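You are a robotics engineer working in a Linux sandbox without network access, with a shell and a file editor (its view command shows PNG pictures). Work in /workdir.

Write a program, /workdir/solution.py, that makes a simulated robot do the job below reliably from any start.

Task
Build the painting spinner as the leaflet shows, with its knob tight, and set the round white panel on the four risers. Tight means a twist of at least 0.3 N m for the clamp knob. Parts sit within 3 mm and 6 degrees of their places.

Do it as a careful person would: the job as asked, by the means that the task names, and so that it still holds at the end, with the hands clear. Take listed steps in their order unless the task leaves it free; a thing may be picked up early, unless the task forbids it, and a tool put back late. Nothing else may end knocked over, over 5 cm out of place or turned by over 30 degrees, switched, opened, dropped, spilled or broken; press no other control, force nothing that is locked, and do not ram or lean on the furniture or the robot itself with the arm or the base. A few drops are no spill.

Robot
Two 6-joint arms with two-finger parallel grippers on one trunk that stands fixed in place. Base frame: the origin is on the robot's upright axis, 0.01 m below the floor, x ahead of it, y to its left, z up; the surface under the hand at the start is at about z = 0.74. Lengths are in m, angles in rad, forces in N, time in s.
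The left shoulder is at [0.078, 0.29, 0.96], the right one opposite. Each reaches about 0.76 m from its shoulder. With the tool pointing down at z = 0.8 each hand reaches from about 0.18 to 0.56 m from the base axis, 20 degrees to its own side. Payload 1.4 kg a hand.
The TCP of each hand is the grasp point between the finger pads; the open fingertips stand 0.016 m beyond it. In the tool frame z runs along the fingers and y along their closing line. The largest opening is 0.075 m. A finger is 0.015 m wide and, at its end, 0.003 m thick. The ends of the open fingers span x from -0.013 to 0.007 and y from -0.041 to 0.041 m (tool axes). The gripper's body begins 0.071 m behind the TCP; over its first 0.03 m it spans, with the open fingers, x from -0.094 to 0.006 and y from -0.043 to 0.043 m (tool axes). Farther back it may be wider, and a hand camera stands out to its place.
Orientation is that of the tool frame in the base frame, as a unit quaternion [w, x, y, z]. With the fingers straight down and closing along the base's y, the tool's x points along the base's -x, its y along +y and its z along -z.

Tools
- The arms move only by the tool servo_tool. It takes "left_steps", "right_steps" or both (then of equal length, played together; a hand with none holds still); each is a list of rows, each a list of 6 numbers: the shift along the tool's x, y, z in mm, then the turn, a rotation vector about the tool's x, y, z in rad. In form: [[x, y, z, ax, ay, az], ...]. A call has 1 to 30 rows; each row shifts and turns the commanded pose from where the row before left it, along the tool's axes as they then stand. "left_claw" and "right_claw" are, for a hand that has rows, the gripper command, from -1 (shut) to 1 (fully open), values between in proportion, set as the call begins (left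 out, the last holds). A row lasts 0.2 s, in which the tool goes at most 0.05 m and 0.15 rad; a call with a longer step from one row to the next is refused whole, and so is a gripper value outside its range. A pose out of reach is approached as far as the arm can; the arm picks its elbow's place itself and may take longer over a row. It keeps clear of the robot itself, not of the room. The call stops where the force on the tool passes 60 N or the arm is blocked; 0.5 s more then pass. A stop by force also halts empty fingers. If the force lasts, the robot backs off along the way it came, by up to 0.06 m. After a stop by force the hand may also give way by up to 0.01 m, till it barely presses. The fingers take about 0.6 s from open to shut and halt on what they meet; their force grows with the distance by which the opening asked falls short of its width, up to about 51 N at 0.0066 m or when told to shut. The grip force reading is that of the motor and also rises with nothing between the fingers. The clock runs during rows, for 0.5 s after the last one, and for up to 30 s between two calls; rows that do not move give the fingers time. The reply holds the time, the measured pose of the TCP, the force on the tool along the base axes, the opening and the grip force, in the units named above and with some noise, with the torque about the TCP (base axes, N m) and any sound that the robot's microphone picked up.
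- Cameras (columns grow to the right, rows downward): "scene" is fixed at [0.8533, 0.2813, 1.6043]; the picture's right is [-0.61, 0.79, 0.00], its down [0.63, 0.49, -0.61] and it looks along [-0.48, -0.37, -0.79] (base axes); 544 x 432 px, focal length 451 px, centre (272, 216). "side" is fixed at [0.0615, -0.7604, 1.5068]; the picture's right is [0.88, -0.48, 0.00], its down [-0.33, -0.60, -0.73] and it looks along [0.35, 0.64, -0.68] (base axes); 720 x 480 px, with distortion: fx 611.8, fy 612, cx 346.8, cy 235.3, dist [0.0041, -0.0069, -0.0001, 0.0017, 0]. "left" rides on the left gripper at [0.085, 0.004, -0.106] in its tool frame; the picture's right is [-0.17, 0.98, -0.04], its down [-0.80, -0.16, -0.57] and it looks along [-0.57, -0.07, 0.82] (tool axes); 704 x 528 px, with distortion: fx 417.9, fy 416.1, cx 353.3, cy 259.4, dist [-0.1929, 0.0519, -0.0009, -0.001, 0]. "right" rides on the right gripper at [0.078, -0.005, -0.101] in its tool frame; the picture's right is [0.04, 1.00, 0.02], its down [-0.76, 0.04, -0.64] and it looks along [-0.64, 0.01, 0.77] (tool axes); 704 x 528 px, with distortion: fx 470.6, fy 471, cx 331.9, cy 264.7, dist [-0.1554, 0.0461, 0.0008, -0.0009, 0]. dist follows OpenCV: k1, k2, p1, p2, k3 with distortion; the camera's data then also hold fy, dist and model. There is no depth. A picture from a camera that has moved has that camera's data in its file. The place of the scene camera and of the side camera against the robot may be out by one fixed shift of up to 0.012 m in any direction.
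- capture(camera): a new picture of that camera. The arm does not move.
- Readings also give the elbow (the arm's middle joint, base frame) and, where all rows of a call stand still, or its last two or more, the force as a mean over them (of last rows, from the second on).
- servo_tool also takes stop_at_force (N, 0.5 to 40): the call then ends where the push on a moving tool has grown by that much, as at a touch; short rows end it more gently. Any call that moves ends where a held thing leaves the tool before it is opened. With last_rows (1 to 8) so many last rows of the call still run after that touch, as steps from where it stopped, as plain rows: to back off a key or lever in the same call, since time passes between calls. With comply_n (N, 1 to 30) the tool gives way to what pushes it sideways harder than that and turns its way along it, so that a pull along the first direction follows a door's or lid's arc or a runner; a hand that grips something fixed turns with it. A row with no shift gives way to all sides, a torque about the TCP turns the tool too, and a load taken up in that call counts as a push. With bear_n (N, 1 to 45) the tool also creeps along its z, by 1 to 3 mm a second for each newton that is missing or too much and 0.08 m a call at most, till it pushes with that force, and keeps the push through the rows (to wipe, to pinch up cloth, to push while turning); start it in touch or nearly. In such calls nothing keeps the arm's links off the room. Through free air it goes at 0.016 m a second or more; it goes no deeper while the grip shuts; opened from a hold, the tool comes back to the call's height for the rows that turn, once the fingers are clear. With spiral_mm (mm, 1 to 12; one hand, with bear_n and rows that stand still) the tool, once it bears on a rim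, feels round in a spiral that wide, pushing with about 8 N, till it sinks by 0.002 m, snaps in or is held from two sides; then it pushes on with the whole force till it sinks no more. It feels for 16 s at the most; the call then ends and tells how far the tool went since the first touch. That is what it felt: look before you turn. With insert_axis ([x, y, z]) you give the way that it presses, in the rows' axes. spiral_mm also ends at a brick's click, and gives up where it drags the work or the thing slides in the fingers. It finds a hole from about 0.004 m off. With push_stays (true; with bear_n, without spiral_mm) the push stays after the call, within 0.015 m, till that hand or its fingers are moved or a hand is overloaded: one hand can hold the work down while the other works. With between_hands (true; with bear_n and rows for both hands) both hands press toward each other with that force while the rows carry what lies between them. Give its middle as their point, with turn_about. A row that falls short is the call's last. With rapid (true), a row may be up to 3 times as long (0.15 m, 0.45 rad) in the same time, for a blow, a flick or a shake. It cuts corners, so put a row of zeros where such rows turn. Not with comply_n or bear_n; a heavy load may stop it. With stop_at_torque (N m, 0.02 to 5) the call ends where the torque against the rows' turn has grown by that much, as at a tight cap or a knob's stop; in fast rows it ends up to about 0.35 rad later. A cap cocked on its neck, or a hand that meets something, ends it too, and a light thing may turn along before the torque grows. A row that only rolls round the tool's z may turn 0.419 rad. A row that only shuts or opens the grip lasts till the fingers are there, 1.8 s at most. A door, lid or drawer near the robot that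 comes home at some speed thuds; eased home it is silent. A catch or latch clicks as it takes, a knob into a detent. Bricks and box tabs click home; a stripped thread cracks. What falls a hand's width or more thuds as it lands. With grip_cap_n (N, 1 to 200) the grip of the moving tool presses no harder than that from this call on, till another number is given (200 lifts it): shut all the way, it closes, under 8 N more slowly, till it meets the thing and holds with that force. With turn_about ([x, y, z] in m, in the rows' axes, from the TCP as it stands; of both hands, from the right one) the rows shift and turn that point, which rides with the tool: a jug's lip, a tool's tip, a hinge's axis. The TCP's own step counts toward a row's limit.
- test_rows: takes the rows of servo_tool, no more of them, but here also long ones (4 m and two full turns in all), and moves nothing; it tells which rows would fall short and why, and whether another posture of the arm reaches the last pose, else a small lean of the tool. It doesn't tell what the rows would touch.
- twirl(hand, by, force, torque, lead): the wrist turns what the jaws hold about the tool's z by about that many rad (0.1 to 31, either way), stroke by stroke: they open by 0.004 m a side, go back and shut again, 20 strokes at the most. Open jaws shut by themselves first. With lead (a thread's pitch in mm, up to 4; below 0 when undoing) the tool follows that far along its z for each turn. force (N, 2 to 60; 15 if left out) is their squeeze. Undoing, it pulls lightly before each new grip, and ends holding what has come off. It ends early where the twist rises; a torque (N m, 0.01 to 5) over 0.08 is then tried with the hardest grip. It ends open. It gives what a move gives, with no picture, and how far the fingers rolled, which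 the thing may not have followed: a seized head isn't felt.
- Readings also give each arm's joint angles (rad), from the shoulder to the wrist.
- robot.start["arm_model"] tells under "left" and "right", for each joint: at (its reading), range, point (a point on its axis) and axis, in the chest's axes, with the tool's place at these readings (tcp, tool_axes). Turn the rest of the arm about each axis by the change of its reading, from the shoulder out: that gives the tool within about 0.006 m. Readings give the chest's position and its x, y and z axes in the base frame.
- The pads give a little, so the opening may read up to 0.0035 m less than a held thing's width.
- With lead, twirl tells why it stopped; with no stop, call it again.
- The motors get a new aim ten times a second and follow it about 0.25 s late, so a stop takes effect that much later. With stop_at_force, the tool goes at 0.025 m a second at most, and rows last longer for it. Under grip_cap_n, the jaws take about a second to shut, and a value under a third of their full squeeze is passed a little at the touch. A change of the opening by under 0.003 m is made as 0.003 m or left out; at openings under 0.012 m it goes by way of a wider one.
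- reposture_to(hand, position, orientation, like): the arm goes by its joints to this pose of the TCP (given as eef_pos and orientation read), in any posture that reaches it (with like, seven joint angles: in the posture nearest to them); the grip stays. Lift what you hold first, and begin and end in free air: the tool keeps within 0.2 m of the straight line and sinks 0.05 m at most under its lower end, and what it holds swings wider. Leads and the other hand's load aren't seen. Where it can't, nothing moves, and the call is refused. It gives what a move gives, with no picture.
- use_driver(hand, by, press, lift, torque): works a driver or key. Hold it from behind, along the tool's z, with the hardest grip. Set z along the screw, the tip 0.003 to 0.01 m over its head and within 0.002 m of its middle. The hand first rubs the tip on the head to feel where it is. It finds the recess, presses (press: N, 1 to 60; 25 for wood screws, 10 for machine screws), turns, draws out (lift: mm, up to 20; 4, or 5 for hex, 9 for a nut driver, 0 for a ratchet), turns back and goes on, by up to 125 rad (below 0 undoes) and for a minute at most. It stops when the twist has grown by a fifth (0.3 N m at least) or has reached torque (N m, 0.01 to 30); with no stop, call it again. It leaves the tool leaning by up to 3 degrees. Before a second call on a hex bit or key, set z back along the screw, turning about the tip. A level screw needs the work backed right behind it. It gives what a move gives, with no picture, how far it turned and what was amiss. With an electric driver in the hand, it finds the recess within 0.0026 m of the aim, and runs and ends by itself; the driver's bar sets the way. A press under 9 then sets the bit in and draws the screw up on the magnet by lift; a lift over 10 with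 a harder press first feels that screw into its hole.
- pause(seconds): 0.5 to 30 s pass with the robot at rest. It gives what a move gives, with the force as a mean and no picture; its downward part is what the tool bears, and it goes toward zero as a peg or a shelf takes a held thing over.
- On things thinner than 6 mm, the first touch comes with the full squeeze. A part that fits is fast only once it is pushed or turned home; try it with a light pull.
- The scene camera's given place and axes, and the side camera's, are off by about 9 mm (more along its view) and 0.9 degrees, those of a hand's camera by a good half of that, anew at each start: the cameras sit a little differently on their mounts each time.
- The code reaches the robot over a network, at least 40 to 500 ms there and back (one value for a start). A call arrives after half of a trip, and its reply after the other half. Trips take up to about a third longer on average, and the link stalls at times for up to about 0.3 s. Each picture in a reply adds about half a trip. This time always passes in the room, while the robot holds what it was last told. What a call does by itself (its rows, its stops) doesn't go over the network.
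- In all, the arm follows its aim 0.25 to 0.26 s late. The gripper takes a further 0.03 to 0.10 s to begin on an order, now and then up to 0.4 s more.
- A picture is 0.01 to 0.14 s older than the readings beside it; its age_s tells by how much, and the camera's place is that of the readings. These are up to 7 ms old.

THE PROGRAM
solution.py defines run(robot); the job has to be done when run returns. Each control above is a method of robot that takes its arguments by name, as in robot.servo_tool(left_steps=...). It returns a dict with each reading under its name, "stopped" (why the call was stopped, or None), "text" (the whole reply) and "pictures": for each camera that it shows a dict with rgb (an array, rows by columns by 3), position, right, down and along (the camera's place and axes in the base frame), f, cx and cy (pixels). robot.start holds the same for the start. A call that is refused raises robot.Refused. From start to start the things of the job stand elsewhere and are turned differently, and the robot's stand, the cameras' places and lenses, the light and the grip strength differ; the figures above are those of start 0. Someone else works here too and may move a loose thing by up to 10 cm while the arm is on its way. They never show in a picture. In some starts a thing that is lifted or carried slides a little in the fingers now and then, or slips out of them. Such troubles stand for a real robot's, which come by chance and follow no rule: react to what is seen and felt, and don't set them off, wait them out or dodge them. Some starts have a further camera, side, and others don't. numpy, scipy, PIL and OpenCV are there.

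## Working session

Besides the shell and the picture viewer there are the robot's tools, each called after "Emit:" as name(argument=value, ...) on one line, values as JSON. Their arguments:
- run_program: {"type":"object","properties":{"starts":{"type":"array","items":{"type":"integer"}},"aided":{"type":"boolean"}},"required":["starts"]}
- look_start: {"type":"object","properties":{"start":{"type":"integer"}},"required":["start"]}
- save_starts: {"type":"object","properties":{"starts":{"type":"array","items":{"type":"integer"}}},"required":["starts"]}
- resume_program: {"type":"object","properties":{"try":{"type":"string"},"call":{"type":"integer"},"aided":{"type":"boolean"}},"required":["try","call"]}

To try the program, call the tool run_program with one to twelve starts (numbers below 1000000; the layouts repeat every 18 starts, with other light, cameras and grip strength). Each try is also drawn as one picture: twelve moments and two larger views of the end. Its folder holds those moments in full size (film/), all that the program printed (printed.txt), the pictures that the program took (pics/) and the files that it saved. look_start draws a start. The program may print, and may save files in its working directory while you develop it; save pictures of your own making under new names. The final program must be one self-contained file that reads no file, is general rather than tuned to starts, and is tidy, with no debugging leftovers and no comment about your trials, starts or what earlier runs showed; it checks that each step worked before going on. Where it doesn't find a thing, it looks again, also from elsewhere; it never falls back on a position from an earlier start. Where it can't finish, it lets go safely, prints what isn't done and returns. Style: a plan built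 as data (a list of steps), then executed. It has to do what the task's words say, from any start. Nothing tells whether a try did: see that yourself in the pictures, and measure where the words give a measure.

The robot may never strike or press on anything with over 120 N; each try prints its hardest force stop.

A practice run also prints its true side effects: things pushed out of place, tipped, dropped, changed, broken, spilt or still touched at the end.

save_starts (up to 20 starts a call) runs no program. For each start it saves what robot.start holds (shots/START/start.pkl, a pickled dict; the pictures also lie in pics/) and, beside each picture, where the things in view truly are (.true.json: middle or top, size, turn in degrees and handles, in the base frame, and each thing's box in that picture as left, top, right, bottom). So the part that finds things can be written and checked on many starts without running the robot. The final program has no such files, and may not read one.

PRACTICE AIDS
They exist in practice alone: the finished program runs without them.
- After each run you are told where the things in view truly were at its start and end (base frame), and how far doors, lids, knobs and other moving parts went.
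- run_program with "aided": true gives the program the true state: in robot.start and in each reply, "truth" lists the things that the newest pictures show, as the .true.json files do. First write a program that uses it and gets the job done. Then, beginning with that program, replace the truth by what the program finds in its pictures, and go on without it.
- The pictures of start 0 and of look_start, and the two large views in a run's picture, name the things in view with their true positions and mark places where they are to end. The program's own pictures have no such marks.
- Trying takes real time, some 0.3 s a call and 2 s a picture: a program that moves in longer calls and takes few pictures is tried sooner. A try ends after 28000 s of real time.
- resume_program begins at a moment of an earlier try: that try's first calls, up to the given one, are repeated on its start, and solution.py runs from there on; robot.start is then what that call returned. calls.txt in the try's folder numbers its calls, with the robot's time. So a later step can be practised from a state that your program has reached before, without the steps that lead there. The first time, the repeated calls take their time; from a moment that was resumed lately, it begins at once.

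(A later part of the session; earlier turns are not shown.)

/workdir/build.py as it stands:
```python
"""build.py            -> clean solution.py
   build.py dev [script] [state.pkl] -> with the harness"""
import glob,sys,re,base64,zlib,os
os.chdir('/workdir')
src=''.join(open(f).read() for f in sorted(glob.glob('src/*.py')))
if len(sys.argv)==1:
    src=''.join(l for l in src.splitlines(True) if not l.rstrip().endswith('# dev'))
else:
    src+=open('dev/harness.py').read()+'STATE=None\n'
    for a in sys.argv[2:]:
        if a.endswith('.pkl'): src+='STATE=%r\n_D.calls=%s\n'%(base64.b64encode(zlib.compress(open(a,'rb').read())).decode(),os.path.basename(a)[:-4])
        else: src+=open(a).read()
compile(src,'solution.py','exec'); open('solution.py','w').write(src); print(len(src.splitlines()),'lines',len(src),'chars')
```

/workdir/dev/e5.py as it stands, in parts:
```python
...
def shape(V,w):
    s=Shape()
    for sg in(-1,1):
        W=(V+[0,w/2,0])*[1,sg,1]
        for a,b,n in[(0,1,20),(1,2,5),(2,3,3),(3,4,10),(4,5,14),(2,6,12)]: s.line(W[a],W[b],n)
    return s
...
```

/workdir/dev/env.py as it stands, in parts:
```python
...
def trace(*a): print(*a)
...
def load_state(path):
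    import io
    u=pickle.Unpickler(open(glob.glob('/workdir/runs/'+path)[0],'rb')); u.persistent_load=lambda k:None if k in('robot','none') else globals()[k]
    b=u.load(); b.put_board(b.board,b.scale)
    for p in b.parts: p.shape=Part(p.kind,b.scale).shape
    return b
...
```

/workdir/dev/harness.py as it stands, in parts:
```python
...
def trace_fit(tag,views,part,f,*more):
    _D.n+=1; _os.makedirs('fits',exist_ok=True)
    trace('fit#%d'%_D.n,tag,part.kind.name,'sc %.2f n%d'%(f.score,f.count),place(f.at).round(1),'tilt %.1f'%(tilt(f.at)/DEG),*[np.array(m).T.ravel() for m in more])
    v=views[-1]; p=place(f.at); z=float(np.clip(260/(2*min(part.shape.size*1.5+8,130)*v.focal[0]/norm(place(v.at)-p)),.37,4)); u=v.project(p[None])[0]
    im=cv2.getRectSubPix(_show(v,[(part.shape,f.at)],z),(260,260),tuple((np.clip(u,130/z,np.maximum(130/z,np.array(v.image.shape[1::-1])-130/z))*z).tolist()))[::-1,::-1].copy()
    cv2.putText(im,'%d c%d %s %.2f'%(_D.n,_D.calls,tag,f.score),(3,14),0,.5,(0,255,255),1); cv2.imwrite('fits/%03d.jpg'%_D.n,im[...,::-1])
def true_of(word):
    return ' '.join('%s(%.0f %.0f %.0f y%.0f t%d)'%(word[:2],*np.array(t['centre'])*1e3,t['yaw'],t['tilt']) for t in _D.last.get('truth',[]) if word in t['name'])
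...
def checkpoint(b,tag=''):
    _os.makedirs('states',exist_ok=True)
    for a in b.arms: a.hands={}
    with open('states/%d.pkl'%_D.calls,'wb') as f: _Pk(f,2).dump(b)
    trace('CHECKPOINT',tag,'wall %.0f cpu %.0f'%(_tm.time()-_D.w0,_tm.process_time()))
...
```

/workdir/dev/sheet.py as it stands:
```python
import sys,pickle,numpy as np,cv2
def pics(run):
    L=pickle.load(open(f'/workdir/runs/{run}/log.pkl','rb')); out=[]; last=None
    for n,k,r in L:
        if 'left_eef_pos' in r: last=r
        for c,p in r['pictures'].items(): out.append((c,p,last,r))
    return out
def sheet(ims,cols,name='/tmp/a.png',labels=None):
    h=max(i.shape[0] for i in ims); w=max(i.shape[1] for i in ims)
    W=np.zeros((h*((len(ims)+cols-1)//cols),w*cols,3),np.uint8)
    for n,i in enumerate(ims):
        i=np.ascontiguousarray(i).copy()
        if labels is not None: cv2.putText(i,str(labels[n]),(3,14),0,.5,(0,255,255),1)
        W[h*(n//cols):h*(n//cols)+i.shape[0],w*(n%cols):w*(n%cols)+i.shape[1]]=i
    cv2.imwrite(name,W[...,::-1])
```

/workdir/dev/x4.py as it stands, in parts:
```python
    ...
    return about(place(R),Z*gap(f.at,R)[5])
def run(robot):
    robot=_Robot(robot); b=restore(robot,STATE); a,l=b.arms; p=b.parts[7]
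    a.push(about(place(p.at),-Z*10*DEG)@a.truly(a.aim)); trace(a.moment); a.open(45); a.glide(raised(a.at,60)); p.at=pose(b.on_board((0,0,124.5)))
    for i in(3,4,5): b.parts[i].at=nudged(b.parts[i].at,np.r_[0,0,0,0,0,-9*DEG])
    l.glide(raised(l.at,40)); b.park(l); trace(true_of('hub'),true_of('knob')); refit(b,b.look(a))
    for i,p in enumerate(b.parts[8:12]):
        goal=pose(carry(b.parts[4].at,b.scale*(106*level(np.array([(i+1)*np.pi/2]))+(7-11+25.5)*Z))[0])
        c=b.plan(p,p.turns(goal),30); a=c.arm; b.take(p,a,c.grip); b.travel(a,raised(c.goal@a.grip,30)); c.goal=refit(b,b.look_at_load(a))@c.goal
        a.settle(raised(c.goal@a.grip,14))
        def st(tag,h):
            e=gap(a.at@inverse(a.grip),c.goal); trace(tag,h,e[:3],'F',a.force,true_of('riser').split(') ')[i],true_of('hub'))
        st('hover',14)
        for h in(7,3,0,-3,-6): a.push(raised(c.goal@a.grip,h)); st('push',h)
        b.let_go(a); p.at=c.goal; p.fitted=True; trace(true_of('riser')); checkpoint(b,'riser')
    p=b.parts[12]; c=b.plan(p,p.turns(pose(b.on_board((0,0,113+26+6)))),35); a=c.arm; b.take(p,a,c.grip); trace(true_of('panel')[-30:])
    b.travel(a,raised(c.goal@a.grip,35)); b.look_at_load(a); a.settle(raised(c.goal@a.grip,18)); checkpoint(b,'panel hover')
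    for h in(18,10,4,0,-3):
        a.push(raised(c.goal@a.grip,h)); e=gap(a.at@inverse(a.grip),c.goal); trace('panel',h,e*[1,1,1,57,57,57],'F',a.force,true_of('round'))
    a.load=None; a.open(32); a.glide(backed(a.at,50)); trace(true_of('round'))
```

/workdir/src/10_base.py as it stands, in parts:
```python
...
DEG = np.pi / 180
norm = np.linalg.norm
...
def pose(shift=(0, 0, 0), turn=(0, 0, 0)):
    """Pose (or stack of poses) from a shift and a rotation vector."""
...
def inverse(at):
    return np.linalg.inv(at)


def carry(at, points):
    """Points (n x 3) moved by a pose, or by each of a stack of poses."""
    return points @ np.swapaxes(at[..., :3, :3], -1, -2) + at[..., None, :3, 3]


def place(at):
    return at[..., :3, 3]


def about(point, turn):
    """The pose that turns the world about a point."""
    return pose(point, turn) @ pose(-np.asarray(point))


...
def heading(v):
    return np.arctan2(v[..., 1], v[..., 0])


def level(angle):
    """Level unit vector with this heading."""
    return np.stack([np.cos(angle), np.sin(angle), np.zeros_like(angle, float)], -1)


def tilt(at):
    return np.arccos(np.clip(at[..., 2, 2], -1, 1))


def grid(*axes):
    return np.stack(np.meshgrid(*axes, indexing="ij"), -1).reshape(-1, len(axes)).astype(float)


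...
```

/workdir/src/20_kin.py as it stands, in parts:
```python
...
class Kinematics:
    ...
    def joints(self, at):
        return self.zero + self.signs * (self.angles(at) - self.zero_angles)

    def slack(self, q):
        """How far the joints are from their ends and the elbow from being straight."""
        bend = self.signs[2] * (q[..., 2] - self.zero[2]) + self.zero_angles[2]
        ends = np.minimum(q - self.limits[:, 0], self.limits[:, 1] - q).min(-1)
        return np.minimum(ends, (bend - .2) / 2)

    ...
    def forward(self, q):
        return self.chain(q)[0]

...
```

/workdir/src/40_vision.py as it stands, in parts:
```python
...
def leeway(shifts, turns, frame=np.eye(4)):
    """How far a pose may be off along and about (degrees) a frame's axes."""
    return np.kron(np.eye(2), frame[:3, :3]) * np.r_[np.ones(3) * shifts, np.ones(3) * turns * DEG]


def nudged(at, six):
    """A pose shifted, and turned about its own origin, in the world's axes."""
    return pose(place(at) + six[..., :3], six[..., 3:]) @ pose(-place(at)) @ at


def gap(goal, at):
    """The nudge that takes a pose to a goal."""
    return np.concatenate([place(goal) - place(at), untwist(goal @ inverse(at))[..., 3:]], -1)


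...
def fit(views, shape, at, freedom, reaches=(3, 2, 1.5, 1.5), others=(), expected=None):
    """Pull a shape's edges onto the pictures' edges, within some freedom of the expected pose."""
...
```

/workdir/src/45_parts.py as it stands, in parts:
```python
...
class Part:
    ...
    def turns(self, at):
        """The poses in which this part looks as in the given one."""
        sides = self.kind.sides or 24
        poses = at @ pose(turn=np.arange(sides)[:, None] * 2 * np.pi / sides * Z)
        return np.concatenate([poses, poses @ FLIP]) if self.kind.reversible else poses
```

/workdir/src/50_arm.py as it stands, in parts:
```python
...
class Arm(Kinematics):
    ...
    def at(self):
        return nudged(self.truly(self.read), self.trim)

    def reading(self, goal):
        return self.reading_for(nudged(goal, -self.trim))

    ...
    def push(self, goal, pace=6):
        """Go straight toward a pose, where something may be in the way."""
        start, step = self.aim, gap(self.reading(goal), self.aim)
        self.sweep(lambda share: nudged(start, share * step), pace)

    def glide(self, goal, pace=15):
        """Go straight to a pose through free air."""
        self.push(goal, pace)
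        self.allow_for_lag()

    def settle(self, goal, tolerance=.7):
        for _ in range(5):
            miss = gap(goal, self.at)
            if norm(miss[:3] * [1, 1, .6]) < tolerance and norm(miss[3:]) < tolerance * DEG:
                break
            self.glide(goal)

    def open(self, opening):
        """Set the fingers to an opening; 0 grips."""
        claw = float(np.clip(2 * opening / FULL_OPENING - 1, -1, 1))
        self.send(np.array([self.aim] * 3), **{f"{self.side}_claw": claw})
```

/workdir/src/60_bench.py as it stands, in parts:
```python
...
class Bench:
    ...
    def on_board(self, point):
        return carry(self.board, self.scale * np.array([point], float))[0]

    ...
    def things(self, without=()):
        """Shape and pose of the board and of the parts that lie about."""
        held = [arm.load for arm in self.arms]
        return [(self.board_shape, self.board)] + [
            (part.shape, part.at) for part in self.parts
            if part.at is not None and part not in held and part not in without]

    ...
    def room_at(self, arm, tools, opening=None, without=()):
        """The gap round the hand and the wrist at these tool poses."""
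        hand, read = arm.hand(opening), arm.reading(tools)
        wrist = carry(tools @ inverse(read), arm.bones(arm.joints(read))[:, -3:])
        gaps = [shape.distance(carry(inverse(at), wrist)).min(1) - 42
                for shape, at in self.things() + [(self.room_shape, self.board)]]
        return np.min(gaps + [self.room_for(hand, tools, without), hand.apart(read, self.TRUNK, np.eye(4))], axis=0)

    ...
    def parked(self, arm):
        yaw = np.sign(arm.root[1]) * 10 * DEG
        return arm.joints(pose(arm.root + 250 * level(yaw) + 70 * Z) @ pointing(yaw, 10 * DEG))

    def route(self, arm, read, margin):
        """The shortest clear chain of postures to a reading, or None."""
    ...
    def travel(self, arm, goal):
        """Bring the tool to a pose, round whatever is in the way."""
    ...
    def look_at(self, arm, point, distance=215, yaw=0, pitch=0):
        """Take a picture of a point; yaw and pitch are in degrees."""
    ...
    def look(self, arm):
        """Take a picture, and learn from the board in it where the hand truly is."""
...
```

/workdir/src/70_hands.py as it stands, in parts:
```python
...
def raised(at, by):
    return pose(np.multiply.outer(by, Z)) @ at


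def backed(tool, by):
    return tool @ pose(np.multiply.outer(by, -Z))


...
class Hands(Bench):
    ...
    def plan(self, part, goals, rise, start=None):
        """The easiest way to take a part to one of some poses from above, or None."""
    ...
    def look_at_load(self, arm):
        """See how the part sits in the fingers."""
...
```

```bash
cd /workdir; python - <<'E'
s=open('dev/x4.py').read()
s=s[:s.index("    p=b.parts[12]")]
s=s.replace("for i,p in enumerate(b.parts[8:12]):","for i,k in((3,3),(2,4),(1,2),(0,1)):\n        p=b.parts[8+i]").replace("(i+1)*np.pi/2","k*np.pi/2")
s=s.replace("def run(","""def swung(a,tools,by):
    back=backed(tools,by); k0,k1=(heading(carry(t,a.knuckle)[...,0,:]-a.root) for t in(tools,back)); r=place(tools)-a.root
    return about(a.root,Z*(heading(place(back)-a.root)-heading(r))[...,None])@pose(level(heading(r))*(norm((place(back)-a.root)[...,:2],axis=-1)-norm(r[...,:2],axis=-1))[...,None])@tools
def side_plan(b,p,at,placing):
    a=b.arms[0]; c=grid(np.arange(0,360,3)*DEG,np.arange(0,20,2)*DEG); R=p.shape.size
    grip=pose(turn=Y*np.pi/2)@pose((16-R)*Z,Z*np.pi/2)
    F=pose(place(at),c[:,:1]*Z); pivot=np.array([R*.707,0,-p.height/2]) if placing else np.array([16-R,0,0])
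    T=F@about(pivot,c[:,1:]*Y)@grip
    sl=np.min([a.slack(a.joints(a.reading(t))) for t in(T,raised(T,30),swung(a,T,55))],axis=0); cost=c[:,1]/DEG+60*np.clip(.2-sl,0,1)
    for i in np.argsort(cost):
        if sl[i]>.08 and b.room_at(a,np.array([T[i],swung(a,T[i],25),swung(a,T[i],55),pose(place(F[i]@grip)-place(T[i]))@T[i]]),36,[p]).min()>5:
            trace('side',c[i]/DEG,sl[i],a.joints(a.reading(T[i]))); return T[i],grip,F[i]
def run(""")
s+="""    p=b.parts[12]; a=b.arms[0]; a.open(75); v=b.look_at(a,place(p.at),330); f=fit([v],p.shape,p.at,leeway([3,3,1],.1),(6,4,3,2,1.5),b.things([p])); trace_fit('panel',[v],p,f,gap(f.at,p.at)); p.at=f.at
    T,grip,F=side_plan(b,p,p.at,False); b.travel(a,swung(a,T,55)); b.look(a); a.open(40); a.glide(swung(a,T,50)); a.glide(T); trace(gap(T,a.at),true_of('round')); a.open(0); trace(a.opening,a.force,true_of('round'))
    a.load,a.grip=p,grip; a.glide(raised(a.at,45)); trace(a.opening,a.force,true_of('round'),place(a.at@inverse(grip)),tilt(a.at@inverse(grip))/DEG); b.look_at_load(a)
    T,_,F=side_plan(b,p,pose(b.on_board((0,0,145))),True); goal=T@inverse(grip); a.grip=grip
    b.travel(a,raised(T,35)); b.look(a); a.settle(raised(T,18)); checkpoint(b,'panel hover'); back=-3*F[:3,0]
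    def st(h): e=gap(a.at@inverse(a.grip),goal); trace('panel',h,e*[1,1,1,57,57,57],'F',a.force,true_of('round'),true_of('hub'))
    st(18)
    for h,k in((10,1),(3,1),(-2,1),(-2,-1)):
        a.push(pose(back*k)@raised(T,h)); st(h)
    a.load=None; a.open(20); st('open'); low=pose(place(F@grip)-place(T))@T; a.push(low); st('low'); a.open(36); st('open'); a.glide(swung(a,low,55)); st('out'); trace(true_of('riser'))
"""
open('dev/x4.py','w').write(s)
E
cd dev; python - <<'E'
from env import *
exec(open('x4.py').read())
b=load_state('011*/states/340.pkl'); b.parts[7].at=pose(b.on_board((0,0,124.5)))
for i in(3,4,5): b.parts[i].at=nudged(b.parts[i].at,np.r_[0,0,0,0,0,-9*DEG])
for i,k in((3,3),(2,4),(1,2),(0,1)):
    p=b.parts[8+i]
    goal=pose(carry(b.parts[4].at,b.scale*(106*level(np.array([k*np.pi/2]))+(7-11+25.5)*Z))[0]); c=b.plan(p,p.turns(goal),30); p.at=goal
p=b.parts[12]; a=b.arms[0]; T,g,F=side_plan(b,p,p.at,False); T2,_,_=side_plan(b,p,pose(b.on_board((0,0,145))),True)
b.arms[1].read=b.arms[1].forward(b.parked(b.arms[1]))
a.aim=a.read=raised(a.read,60); a.opening=75
print(b.route(a,a.reading(swung(a,T,55)),22)); a.opening=11; a.load=p; a.grip=g; a.aim=a.read=a.reading(raised(T,45)); print(b.route(a,a.reading(raised(T2,35)),22))
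E
cd ..; python build.py dev dev/x4.py runs/011_start0/states/340.pkl
```

```text
plan riser ('right', np.float64(1.65), array([ 3.81, -3.81,  9.39, -2.7 ,  1.12,  0.57]))
plan riser ('right', np.float64(-0.05), array([ 2.18, -1.26,  9.32, -2.99,  0.8 ,  0.21]))
plan riser ('right', np.float64(0.63), array([-3.99,  0.  ,  9.52,  0.  ,  2.86,  0.  ]))
plan riser ('right', np.float64(-0.19), array([-0.87,  0.5 ,  8.81,  0.81,  3.03, -0.  ]))
side [30.  2.] 0.1773530924595852 [-0.82  1.1   2.03 -1.31  0.25  1.37]
side [60.  2.] 0.19726013373105533 [-0.26  0.74  2.34 -1.3   0.28  1.42]
[[-1.15  0.19  2.43  0.2   0.07  0.36]
 [-0.97  1.07  2.16 -1.35  0.21  1.32]]
[[-0.85  0.44  2.26 -0.84  0.22  1.33]
 [-0.26  0.6   2.35 -1.17  0.28  1.42]]
1239 lines 179859 chars
```

```bash
cd /workdir && ls && wc -l src/*.py dev/*.py && cat build.py && cat src/10_base.py src/20_kin.py
```

```text
build.py
dev
pics
runs
shots
solution.py
src
start0
tt.py
    95 src/10_base.py
    97 src/20_kin.py
   208 src/30_shapes.py
   215 src/40_vision.py
    58 src/45_parts.py
   109 src/50_arm.py
   250 src/60_bench.py
   101 src/70_hands.py
    12 dev/e1.py
    41 dev/e2.py
    22 dev/e3.py
    11 dev/e4.py
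    51 dev/e5.py
     3 dev/e6.py
    40 dev/e7.py
    10 dev/e8.py
    37 dev/env.py
     9 dev/fits.py
   129 dev/geo.py
    59 dev/harness.py
    29 dev/kin.py
    36 dev/lib0.py
    35 dev/lib1.py
    13 dev/reach.py
    15 dev/sheet.py
    12 dev/t1.py
    17 dev/t2.py
    12 dev/t3.py
    39 dev/t4.py
    23 dev/t5.py
    25 dev/truths.py
    25 dev/x1.py
    22 dev/x2.py
    40 dev/x3.py
    44 dev/x4.py
  1944 total
"""build.py            -> clean solution.py
   build.py dev [script] [state.pkl] -> with the harness"""
import glob,sys,re,base64,zlib,os
os.chdir('/workdir')
src=''.join(open(f).read() for f in sorted(glob.glob('src/*.py')))
if len(sys.argv)==1:
    src=''.join(l for l in src.splitlines(True) if not l.rstrip().endswith('# dev'))
else:
    src+=open('dev/harness.py').read()+'STATE=None\n'
    for a in sys.argv[2:]:
        if a.endswith('.pkl'): src+='STATE=%r\n_D.calls=%s\n'%(base64.b64encode(zlib.compress(open(a,'rb').read())).decode(),os.path.basename(a)[:-4])
        else: src+=open(a).read()
compile(src,'solution.py','exec'); open('solution.py','w').write(src); print(len(src.splitlines()),'lines',len(src),'chars')
"""Builds the painting spinner with two arms, guided by the cameras on the hands.

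Lengths are in mm and angles in rad; a pose is a 4 x 4 matrix in the base frame.
"""
from dataclasses import dataclass
from itertools import product

import cv2
import numpy as np
from scipy.spatial import ConvexHull
from scipy.spatial.transform import Rotation

X, Y, Z = np.eye(3)
DEG = np.pi / 180
norm = np.linalg.norm


class Trouble(Exception):
    """A step did not work out."""


# ---------------------------------------------------------------- poses

def pose(shift=(0, 0, 0), turn=(0, 0, 0)):
    """Pose (or stack of poses) from a shift and a rotation vector."""
    shift, turn = np.broadcast_arrays(np.asarray(shift, float), np.asarray(turn, float))
    out = np.zeros(shift.shape[:-1] + (4, 4))
    rotation = Rotation.from_rotvec(turn.reshape(-1, 3).copy()).as_matrix()
    out[..., :3, :3] = rotation.reshape(turn.shape + (3,))
    out[..., :3, 3] = shift
    out[..., 3, 3] = 1
    return out


def twist(six):
    return pose(six[..., :3], six[..., 3:])


def untwist(at):
    turn = Rotation.from_matrix(at[..., :3, :3].reshape(-1, 3, 3)).as_rotvec()
    return np.concatenate([at[..., :3, 3], turn.reshape(at.shape[:-2] + (3,))], -1)


def inverse(at):
    return np.linalg.inv(at)


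def carry(at, points):
    """Points (n x 3) moved by a pose, or by each of a stack of poses."""
    return points @ np.swapaxes(at[..., :3, :3], -1, -2) + at[..., None, :3, 3]


def place(at):
    return at[..., :3, 3]


def about(point, turn):
    """The pose that turns the world about a point."""
    return pose(point, turn) @ pose(-np.asarray(point))


def unit(v):
    return v / np.maximum(norm(v, axis=-1, keepdims=True), 1e-12)


def dot(a, b):
    return (a * b).sum(-1)


def wrap(angle, period=2 * np.pi):
    return (angle + period / 2) % period - period / 2


def heading(v):
    return np.arctan2(v[..., 1], v[..., 0])


def level(angle):
    """Level unit vector with this heading."""
    return np.stack([np.cos(angle), np.sin(angle), np.zeros_like(angle, float)], -1)


def tilt(at):
    return np.arccos(np.clip(at[..., 2, 2], -1, 1))


def grid(*axes):
    return np.stack(np.meshgrid(*axes, indexing="ij"), -1).reshape(-1, len(axes)).astype(float)


def span(reach, step):
    """Evenly spaced values from -reach to reach, zero among them."""
    count = int(round(reach / step))
    return np.arange(-count, count + 1) * step


# ---------------------------------------------------------------- kinematics

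class Kinematics:
    """An arm's geometry, and the errors by which its hand is not where the motors say."""

    # Expected size of the errors: joint zeros, joint sag, place of the arm, place of the hand.
    ERROR_SIZE = np.r_[np.array([1, 1.5, 1.5, 3, 2.5, 2]) * DEG,
                       np.array([.001, .1, .15, .6, .6, .3]) * DEG,
                       [8] * 3, [.4 * DEG] * 3, [1] * 3, [.4 * DEG] * 3]
    LINK_WEIGHTS = np.array([0, 14, 10, 8, 0, 10])

    def __init__(self, start, side):
        model = start["arm_model"][side]
        chest = pose(np.array(start["chest position"]) * 1000)
        chest[:3, :3] = np.array(start["chest axes"]).T
        real = np.ptp(model["range"], axis=1) > 0
        self.zero = np.array(model["at"])[real]
        self.limits = np.array(model["range"])[real]
        self.points = carry(chest, np.array(model["point"])[real] * 1000)
        self.axes = unit(np.array(model["axis"])[real] @ chest[:3, :3].T)
        tool = pose(np.array(model["tcp"]) * 1000)
        tool[:3, :3] = np.array(model["tool_axes"]).T
        self.tool = twist(untwist(chest @ tool))
        self.root, shoulder, elbow, wrist = self.points[:4]
        knuckle = self.points[5] + self.axes[5] * dot(self.points[4] - self.points[5], self.axes[5])
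        self.knuckle = carry(inverse(self.tool), knuckle[None])
        self.shoulder = norm((shoulder - self.root)[:2]), shoulder[2]
        self.lengths = norm(elbow - shoulder), norm(wrist - elbow), norm(knuckle - wrist)
        across = np.cross(Z, level(heading(knuckle - self.root)))
        along = self.tool[:3, 2]
        self.signs = np.sign(dot(self.axes, np.array(
            [Z, across, across, across, np.cross(along, across), along])))
        self.zero_angles = self.angles(self.tool)
        self.errors = np.zeros(len(self.ERROR_SIZE))

    def angles(self, at):
        """Heading, shoulder, elbow, wrist pitch, sideways lean and roll for a tool pose."""
        upper, fore, stub = self.lengths
        knuckle = carry(at, self.knuckle)[..., 0, :]
        along = at[..., :3, 2]
        azimuth = heading(knuckle - self.root)
        out = level(azimuth)
        across = np.cross(Z, out)
        pitch = np.pi - np.arctan2(dot(along, out), -along[..., 2])
        far = dot(knuckle - self.root, out) - self.shoulder[0] - stub * np.sin(pitch)
        high = knuckle[..., 2] - self.shoulder[1] - stub * np.cos(pitch)
        cosine = (far ** 2 + high ** 2 - upper ** 2 - fore ** 2) / (2 * upper * fore)
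        elbow = np.arccos(np.clip(cosine, -1, 1))
        shoulder = np.arctan2(far, high) - np.arctan2(fore * np.sin(elbow), upper + fore * np.cos(elbow))
        hinge = unit(np.cross(along, across))
        roll = np.arctan2(dot(at[..., :3, 1], hinge), -dot(at[..., :3, 0], hinge))
        lean = np.arcsin(np.clip(dot(along, across), -1, 1))
        return np.stack([azimuth, shoulder, elbow, pitch - shoulder - elbow, lean, roll], -1)

    def joints(self, at):
        return self.zero + self.signs * (self.angles(at) - self.zero_angles)

    def slack(self, q):
        """How far the joints are from their ends and the elbow from being straight."""
        bend = self.signs[2] * (q[..., 2] - self.zero[2]) + self.zero_angles[2]
        ends = np.minimum(q - self.limits[:, 0], self.limits[:, 1] - q).min(-1)
        return np.minimum(ends, (bend - .2) / 2)

    def chain(self, q):
        """Tool pose, and each joint's point and axis."""
        total, points, axes = np.broadcast_to(np.eye(4), q.shape[:-1] + (4, 4)), [], []
        turns = about(self.points, self.axes * (q - self.zero)[..., None])
        for i in range(6):
            points.append(carry(total, self.points[i:i + 1])[..., 0, :])
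            axes.append(total[..., :3, :3] @ self.axes[i])
            total = total @ turns[..., i, :, :]
        return total @ self.tool, np.stack(points, -2), np.stack(axes, -2)

    def forward(self, q):
        return self.chain(q)[0]

    def truly(self, read, errors=None):
        """Where the hand is when the motors read this pose."""
        errors = self.errors if errors is None else errors
        q = self.joints(read)
        tool, points, axes = self.chain(q)
        ends = np.concatenate([points[..., 1:, :], place(tool)[..., None, :]], -2)
        levers = ((points + ends) / 2)[..., None, :, :] - points[..., :, None, :]
        loads = np.triu(np.ones((6, 6))) * self.LINK_WEIGHTS / 1000
        torques = dot(np.cross((levers * loads[..., None]).sum(-2), -Z), axes)
        bent = self.forward(q + errors[..., :6] + errors[..., 6:12] * torques)
        return (pose(self.root) @ twist(errors[..., 12:18]) @ pose(-self.root)
                @ bent @ inverse(tool) @ read @ twist(errors[..., 18:]))

    def reading_for(self, true):
        """What the motors have to read for the hand to be at this pose."""
        read = true
        for _ in range(3):
            read = read @ inverse(self.truly(read)) @ true
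        return read
```

```bash
cd /workdir && cat src/30_shapes.py src/45_parts.py
```

```text
# ---------------------------------------------------------------- shapes

class Shape:
    """A rigid thing: convex solids, and the edges by which a camera knows it."""

    def __init__(self, spacing=2.5):
        self.spacing = spacing
        self.points, self.runs = np.zeros((0, 3)), np.zeros((0, 3))
        self.rounds = np.zeros((0, 5))  # point on an upright axis, radius, slope of the wall
        self.solids = []

    def edge(self, points, runs):
        self.points = np.vstack([self.points, points])
        self.runs = np.vstack([self.runs, np.broadcast_to(runs, points.shape)])
        return self

    def steps(self, length):
        count = max(1, round(length / self.spacing))
        return (np.arange(count)[:, None] + .5) / count

    def line(self, a, b):
        a, b = np.array(a, float), np.array(b, float)
        return self.edge(a + self.steps(norm(b - a)) * (b - a), unit(b - a))

    def circle(self, radius, z, x=0):
        out = level(2 * np.pi * self.steps(max(2 * np.pi * radius, 14 * self.spacing))[:, 0])
        return self.edge(out * radius + [x, 0, z], np.cross(Z, out))

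    def solid(self, corners):
        self.solids.append(np.array(corners, float))
        return self

    def cone(self, r0, z0, r1, z1, middle=(0, 0), outlined=True):
        if outlined:
            low, high = np.array([*middle, z0, r0]), np.array([*middle, z1, r1])
            rows = low + self.steps(z1 - z0) * (high - low)
            self.rounds = np.vstack([self.rounds, np.c_[rows, np.full(len(rows), (r1 - r0) / (z1 - z0))]])
        out = level(np.arange(20) * np.pi / 10)
        return self.solid(np.vstack([out * r0 + [*middle, z0], out * r1 + [*middle, z1]]))

    def drum(self, radius, z0, z1):
        return self.cone(radius, z0, radius, z1).circle(radius, z0).circle(radius, z1)

    def box(self, low, high, outlined=True):
        corners = grid(*zip(low, high))
        for i, bit in product(range(8), (1, 2, 4)):
            if outlined and not i & bit:
                self.line(corners[i], corners[i | bit])
        return self.solid(corners)

    def join(self, other, at):
        """Add another shape, turned about the upright axis or flipped."""
        self.edge(carry(at, other.points), other.runs @ at[:3, :3].T)
        self.rounds = np.vstack([self.rounds, np.c_[carry(at, other.rounds[:, :3]), other.rounds[:, 3:]]])
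        self.solids += [carry(at, corners) for corners in other.solids]
        return self

    def finished(self, scale=1., lower=0.):
        """This shape lowered and scaled, with its faces and surface points worked out."""
        self.points = (self.points - lower * Z) * scale
        self.rounds = (self.rounds - [0, 0, lower, 0, 0]) * [scale, scale, scale, scale, 1]
        self.solids = [(corners - lower * Z) * scale for corners in self.solids]
        self.corners = np.vstack(self.solids)
        self.skin = np.vstack([self.corners, self.points[::3]])
        self.size = norm(self.corners, axis=1).max()
        self.faces = [np.unique(ConvexHull(c).equations.round(4), axis=0) for c in self.solids]
        return self

    def hides(self, points, eye, margin=-.2):
        """Which points the solids, grown by the margin, hide from the eye."""
        hidden = np.zeros(len(points), bool)
        for faces in self.faces:
            here = points @ faces[:, :3].T + faces[:, 3] - margin
            there = faces[:, :3] @ eye + faces[:, 3] - margin
            cut = here / (here - there + 1e-9)
            hidden |= (np.where(here > there, cut, 0).max(1).clip(0)
                       < np.where(here < there, cut, 1).min(1).clip(None, 1))
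        return hidden

    def distance(self, points):
        """A lower bound on each point's distance from the solids, negative inside."""
        return np.min([(points @ f[:, :3].T + f[:, 3]).max(-1) for f in self.faces], axis=0)

    def apart(self, poses, other, at, enough=40.):
        """The gap to another shape, for each of these poses."""
        between = inverse(at) @ poses
        gaps = np.full(len(poses), enough)
        near = ((self.distance(place(inverse(between))) < other.size + enough)
                & (other.distance(place(between)) < self.size + enough))
        if near.any():
            gaps[near] = np.minimum(other.distance(carry(between[near], self.skin)).min(1),
                                    self.distance(carry(inverse(between[near]), other.skin)).min(1))
        return np.minimum(gaps, enough)

    def outline(self, eye):
        """Points on the edges that the eye sees, and the edges' directions there."""
        middle, radius, slope = self.rounds[:, :3], self.rounds[:, 3], self.rounds[:, 4]
        sight = eye - middle
        half = np.arccos(np.clip((radius + slope * sight[:, 2]) / norm(sight[:, :2], axis=1), -1, 1))
        points, runs = [self.points], [self.runs]
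        for sign in (-1, 1):
            out = level(heading(sight) + sign * half)
            points.append(middle + radius[:, None] * out)
            runs.append(unit(Z + slope[:, None] * out))
        points, runs = np.vstack(points), np.vstack(runs)
        seen = ~self.hides(points, eye) & (np.abs(dot(runs, unit(eye - points))) < .97)
        return points[seen], runs[seen]


# The kit at full size; the board's frame is on its top, in the middle of the foot.
BOARD_LOW, BOARD_HIGH = np.array([-180, -430, -16]), np.array([160, 430, 0])
FOOT_RADIUS, BOSS_TOP, SPINDLE_TOP = 75, 23, 88
HUB_PLATE, HUB_HEIGHT = 38, 62
ARM_HOLES, ARM_HEIGHT = (78, 106, 134), 14
RISER_PEG, RISER_SHOULDER, RISER_HEIGHT = 11, 37, 51
RACK_HOLES = np.array([[-37 + 55 * i, -144.6, 4] for i in (-1.5, -.5, .5, 1.5)])
WASHER_PEG = np.array([-39.5, 280, 14])


def board_shape(scale):
    shape = Shape(9).box(BOARD_LOW, BOARD_HIGH, outlined=False)
    top = grid(*zip(BOARD_LOW[:2], BOARD_HIGH[:2]), [0])[[0, 1, 3, 2]]
    for a, b in zip(top, np.roll(top, 1, 0)):
        shape.line(a, b)
    shape.box(RACK_HOLES[0] + [-22, -13, -4], RACK_HOLES[-1] + [22, 13, 11])
    shape.cone(9, 0, 9, WASHER_PEG[2], WASHER_PEG[:2], outlined=False)
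    shape.spacing = 3.5
    shape.drum(FOOT_RADIUS, 0, 10).cone(FOOT_RADIUS, 10, 20, 17.3, outlined=False).drum(20, 17.3, BOSS_TOP)
    return shape.cone(5.9, BOSS_TOP, 5.9, SPINDLE_TOP - 1.6).circle(4.3, SPINDLE_TOP).finished(scale)


def room_shape(scale, clutter):
    """The table, raised by the height of what may lie on it unseen, and the leaflet behind the board."""
    shape = Shape().box((-600, -900, -100), (600, 1200, BOARD_LOW[2] + clutter), outlined=False)
    leaflet = [grid((x, 400), (-210, 210), [z]) for x, z in ((188, -16), (290, 300))]
    return shape.solid(np.vstack(leaflet)).finished(scale)


def trunk_shape():
    """The beam that bears the arms, with the distance that the robot keeps from it, and the space by the wall."""
    shape = Shape(25).box((-160, -470, 775), (160, 470, 885))
    return shape.box((-300, -1000, 0), (1000, -800, 1500), outlined=False).finished()


def ring_shape(radius, height, *marks):
    shape = Shape(max(1.8, radius / 22)).drum(radius, 0, height)
    for mark, z in product(marks, (0, height)):
        shape.circle(mark, z)
    return shape


def hub_shape():
    shape = Shape().cone(17.5, 0, 17.5, 33.7).circle(17.5, 0).box((-26, -26, 33.7), (26, 26, HUB_PLATE))
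    for x, y in product((-19.3, 19.3), repeat=2):
        shape.box((x - 6.7, y - 6.7, HUB_PLATE), (x + 6.7, y + 6.7, 44.8))
        shape.box((x - 4.7, y - 4.7, 44.8), (x + 4.7, y + 4.7, 47.8), outlined=False)
        for a, b in ((X, Y), (-X, Y), (Y, X), (-Y, X)):
            shape.line([x, y, 47.8] + 4.7 * (a - b), [x, y, 47.8] + 4.7 * (a + b))
    shape.spacing = 1.5
    return shape.cone(3.9, HUB_PLATE, 3.9, HUB_HEIGHT).circle(3, HUB_HEIGHT)


def arm_shape():
    """An arm with its notch up."""
    shape = Shape(4).box((12.5, -12, 0), (150, 12, ARM_HEIGHT)).box((-150, -12, 0), (-12.5, 12, ARM_HEIGHT))
    shape.box((-13, -12, 0), (13, 12, ARM_HEIGHT / 2)).circle(4.3, 0).circle(4.3, ARM_HEIGHT / 2)
    for x, sign, z in product(ARM_HOLES, (-1, 1), (0, ARM_HEIGHT)):
        shape.circle(4.3, z, sign * x)
    return shape


def knob_shape():
    shape = Shape(1.8).cone(15.5, 0, 15.5, 11.3).cone(15.5, 11.3, 15, 14).cone(15, 14, 5, 16.8, outlined=False)
    return shape.circle(15.5, 0).circle(15, 14).circle(4.5, 0)


def riser_shape():
    shape = Shape(2).drum(13, RISER_PEG, RISER_SHOULDER).cone(3.5, 0, 4, RISER_PEG, outlined=False)
    return shape.cone(5, RISER_SHOULDER, 5, 43).cone(5, 43, 2, RISER_HEIGHT)


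# A finger in the tool's axes, its pad at y = 0, and the edges of it that its camera sees.
FINGER = np.array([[-44, 0, -39], [-8.2, 0, 14.6], [4.8, 0, 15.9], [6.1, 2.5, 15.5],
                   [8.8, 5.75, -15.2], [11.35, 15.4, -44.9], [12.3, 0, -59.5]])
FINGER_EDGES = ((0, 1), (1, 2), (2, 3), (3, 4), (4, 5), (2, 6))
FINGER_SECTIONS = ((-7.5, 6, 2.6, 15.8), (-28.2, 8.8, 5.8, -15.2), (-62, 13, 22.2, -66))
PAD = np.array([-1, 0, 11])  # the middle of the pads' ends
FULL_OPENING = 75


def hand_shape(opening, lens):
    """The gripper at this opening, with its camera at that place."""
    shape = Shape()
    for sign in (-1, 1):
        def spread(points):
            return (points + opening / 2 * Y) * [1, sign, 1]
        for a, b in FINGER_EDGES:
            shape.line(*spread(FINGER[[a, b]]))
        sections = [spread(grid((x0, x1), (0, thick), [z])) for x0, x1, thick, z in FINGER_SECTIONS]
        shape.solid(np.vstack(sections[:2])).solid(np.vstack(sections[1:]))
    half = max(46, opening / 2 + 23)
    shape.box((-102, -half, -100), (18, half, -65), outlined=False)
    shape.cone(35, -200, 35, -100, (-44, 0), outlined=False)
    shape.box((-20, lens[1] - 9, lens[2] - 16), lens + [0, 9, 4], outlined=False)
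    ball = unit(grid(*[(-1, 0, 1)] * 3))
    return shape.solid(lens + [5, 0, -6] + 21 * ball).finished()



# ---------------------------------------------------------------- parts

@dataclass(eq=False)
class Kind:
    """What a part is like, at the kit's full size."""
    name: str
    shape: object  # makes its Shape
    width: float  # between the fingers
    height: float
    tips: float  # height of the fingertips over its underside when it is held
    sides: int = 0  # in how many turns about its axis it looks the same; 0 for all
    reversible: bool = False  # whether both faces are alike


COLLAR = Kind("spacer collar", lambda: ring_shape(14, 16, 7), 28, 16, 3.5, reversible=True)
BEARING = Kind("ball bearing", lambda: ring_shape(19, 12, 7, 9.7, 15.8), 38, 12, 2.5, reversible=True)
SHIELD = Kind("drip shield", lambda: ring_shape(28, 10, 6.5), 56, 10, 2, reversible=True)
HUB = Kind("hub", hub_shape, 52, HUB_HEIGHT, 28, sides=4)
ARM = Kind("spinner arm", arm_shape, 24, ARM_HEIGHT, 2.5, sides=2)
WASHER = Kind("washer", lambda: ring_shape(15, 3, 4.5), 30, 3, -2.5, reversible=True)
KNOB = Kind("clamp knob", knob_shape, 31, 17, 2.5)
RISER = Kind("riser", riser_shape, 26, RISER_HEIGHT, 18)
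PANEL = Kind("panel", lambda: ring_shape(100, 12), 12, 12, 0, reversible=True)
FLIP = pose(turn=np.pi * X)


class Part:
    """One part of the kit. Its frame is in its middle, z along its axis."""

    def __init__(self, kind, scale, at=None):
        self.kind, self.at = kind, at
        self.shape = kind.shape().finished(scale, kind.height / 2)
        self.width, self.height, self.scale = kind.width * scale, kind.height * scale, scale
        self.fitted = False

    def grips(self):
        """Poses of the tool in this part's frame, and what speaks against each."""
        if self.kind is PANEL:
            turns = pose(turn=np.arange(36)[:, None] * 10 * DEG * Z)[:, None] @ pose(turn=Y * np.pi / 2)
            tools = turns @ pose((18 - self.shape.size) * Z, np.array([[1], [-1]]) * Z * np.pi / 2)
            return tools.reshape(-1, 4, 4), np.zeros(72)
        sides = self.kind.sides or 24
        offsets = (-70, -48, 48, 70) if self.kind is ARM else (0,)
        yaw, pitch, offset = grid(np.arange(sides) * 2 * np.pi / sides, span(56, 8) * DEG, offsets).T
        tools = pose(offset[:, None] * X) @ pointing(yaw, pitch) @ pose(-PAD)
        lift = self.kind.tips * self.scale - self.height / 2 - carry(tools, FINGER[1:3])[..., 2].min(1)
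        tools, drawbacks = pose(lift[:, None] * Z) @ tools, (pitch / (30 * DEG)) ** 2 + np.abs(offset) / 50
        if self.kind.reversible or self.kind is ARM:
            return np.concatenate([tools, FLIP @ tools]), np.tile(drawbacks, 2)
        return tools, drawbacks

    def turns(self, at):
        """The poses in which this part looks as in the given one."""
        sides = self.kind.sides or 24
        poses = at @ pose(turn=np.arange(sides)[:, None] * 2 * np.pi / sides * Z)
        return np.concatenate([poses, poses @ FLIP]) if self.kind.reversible else poses
```

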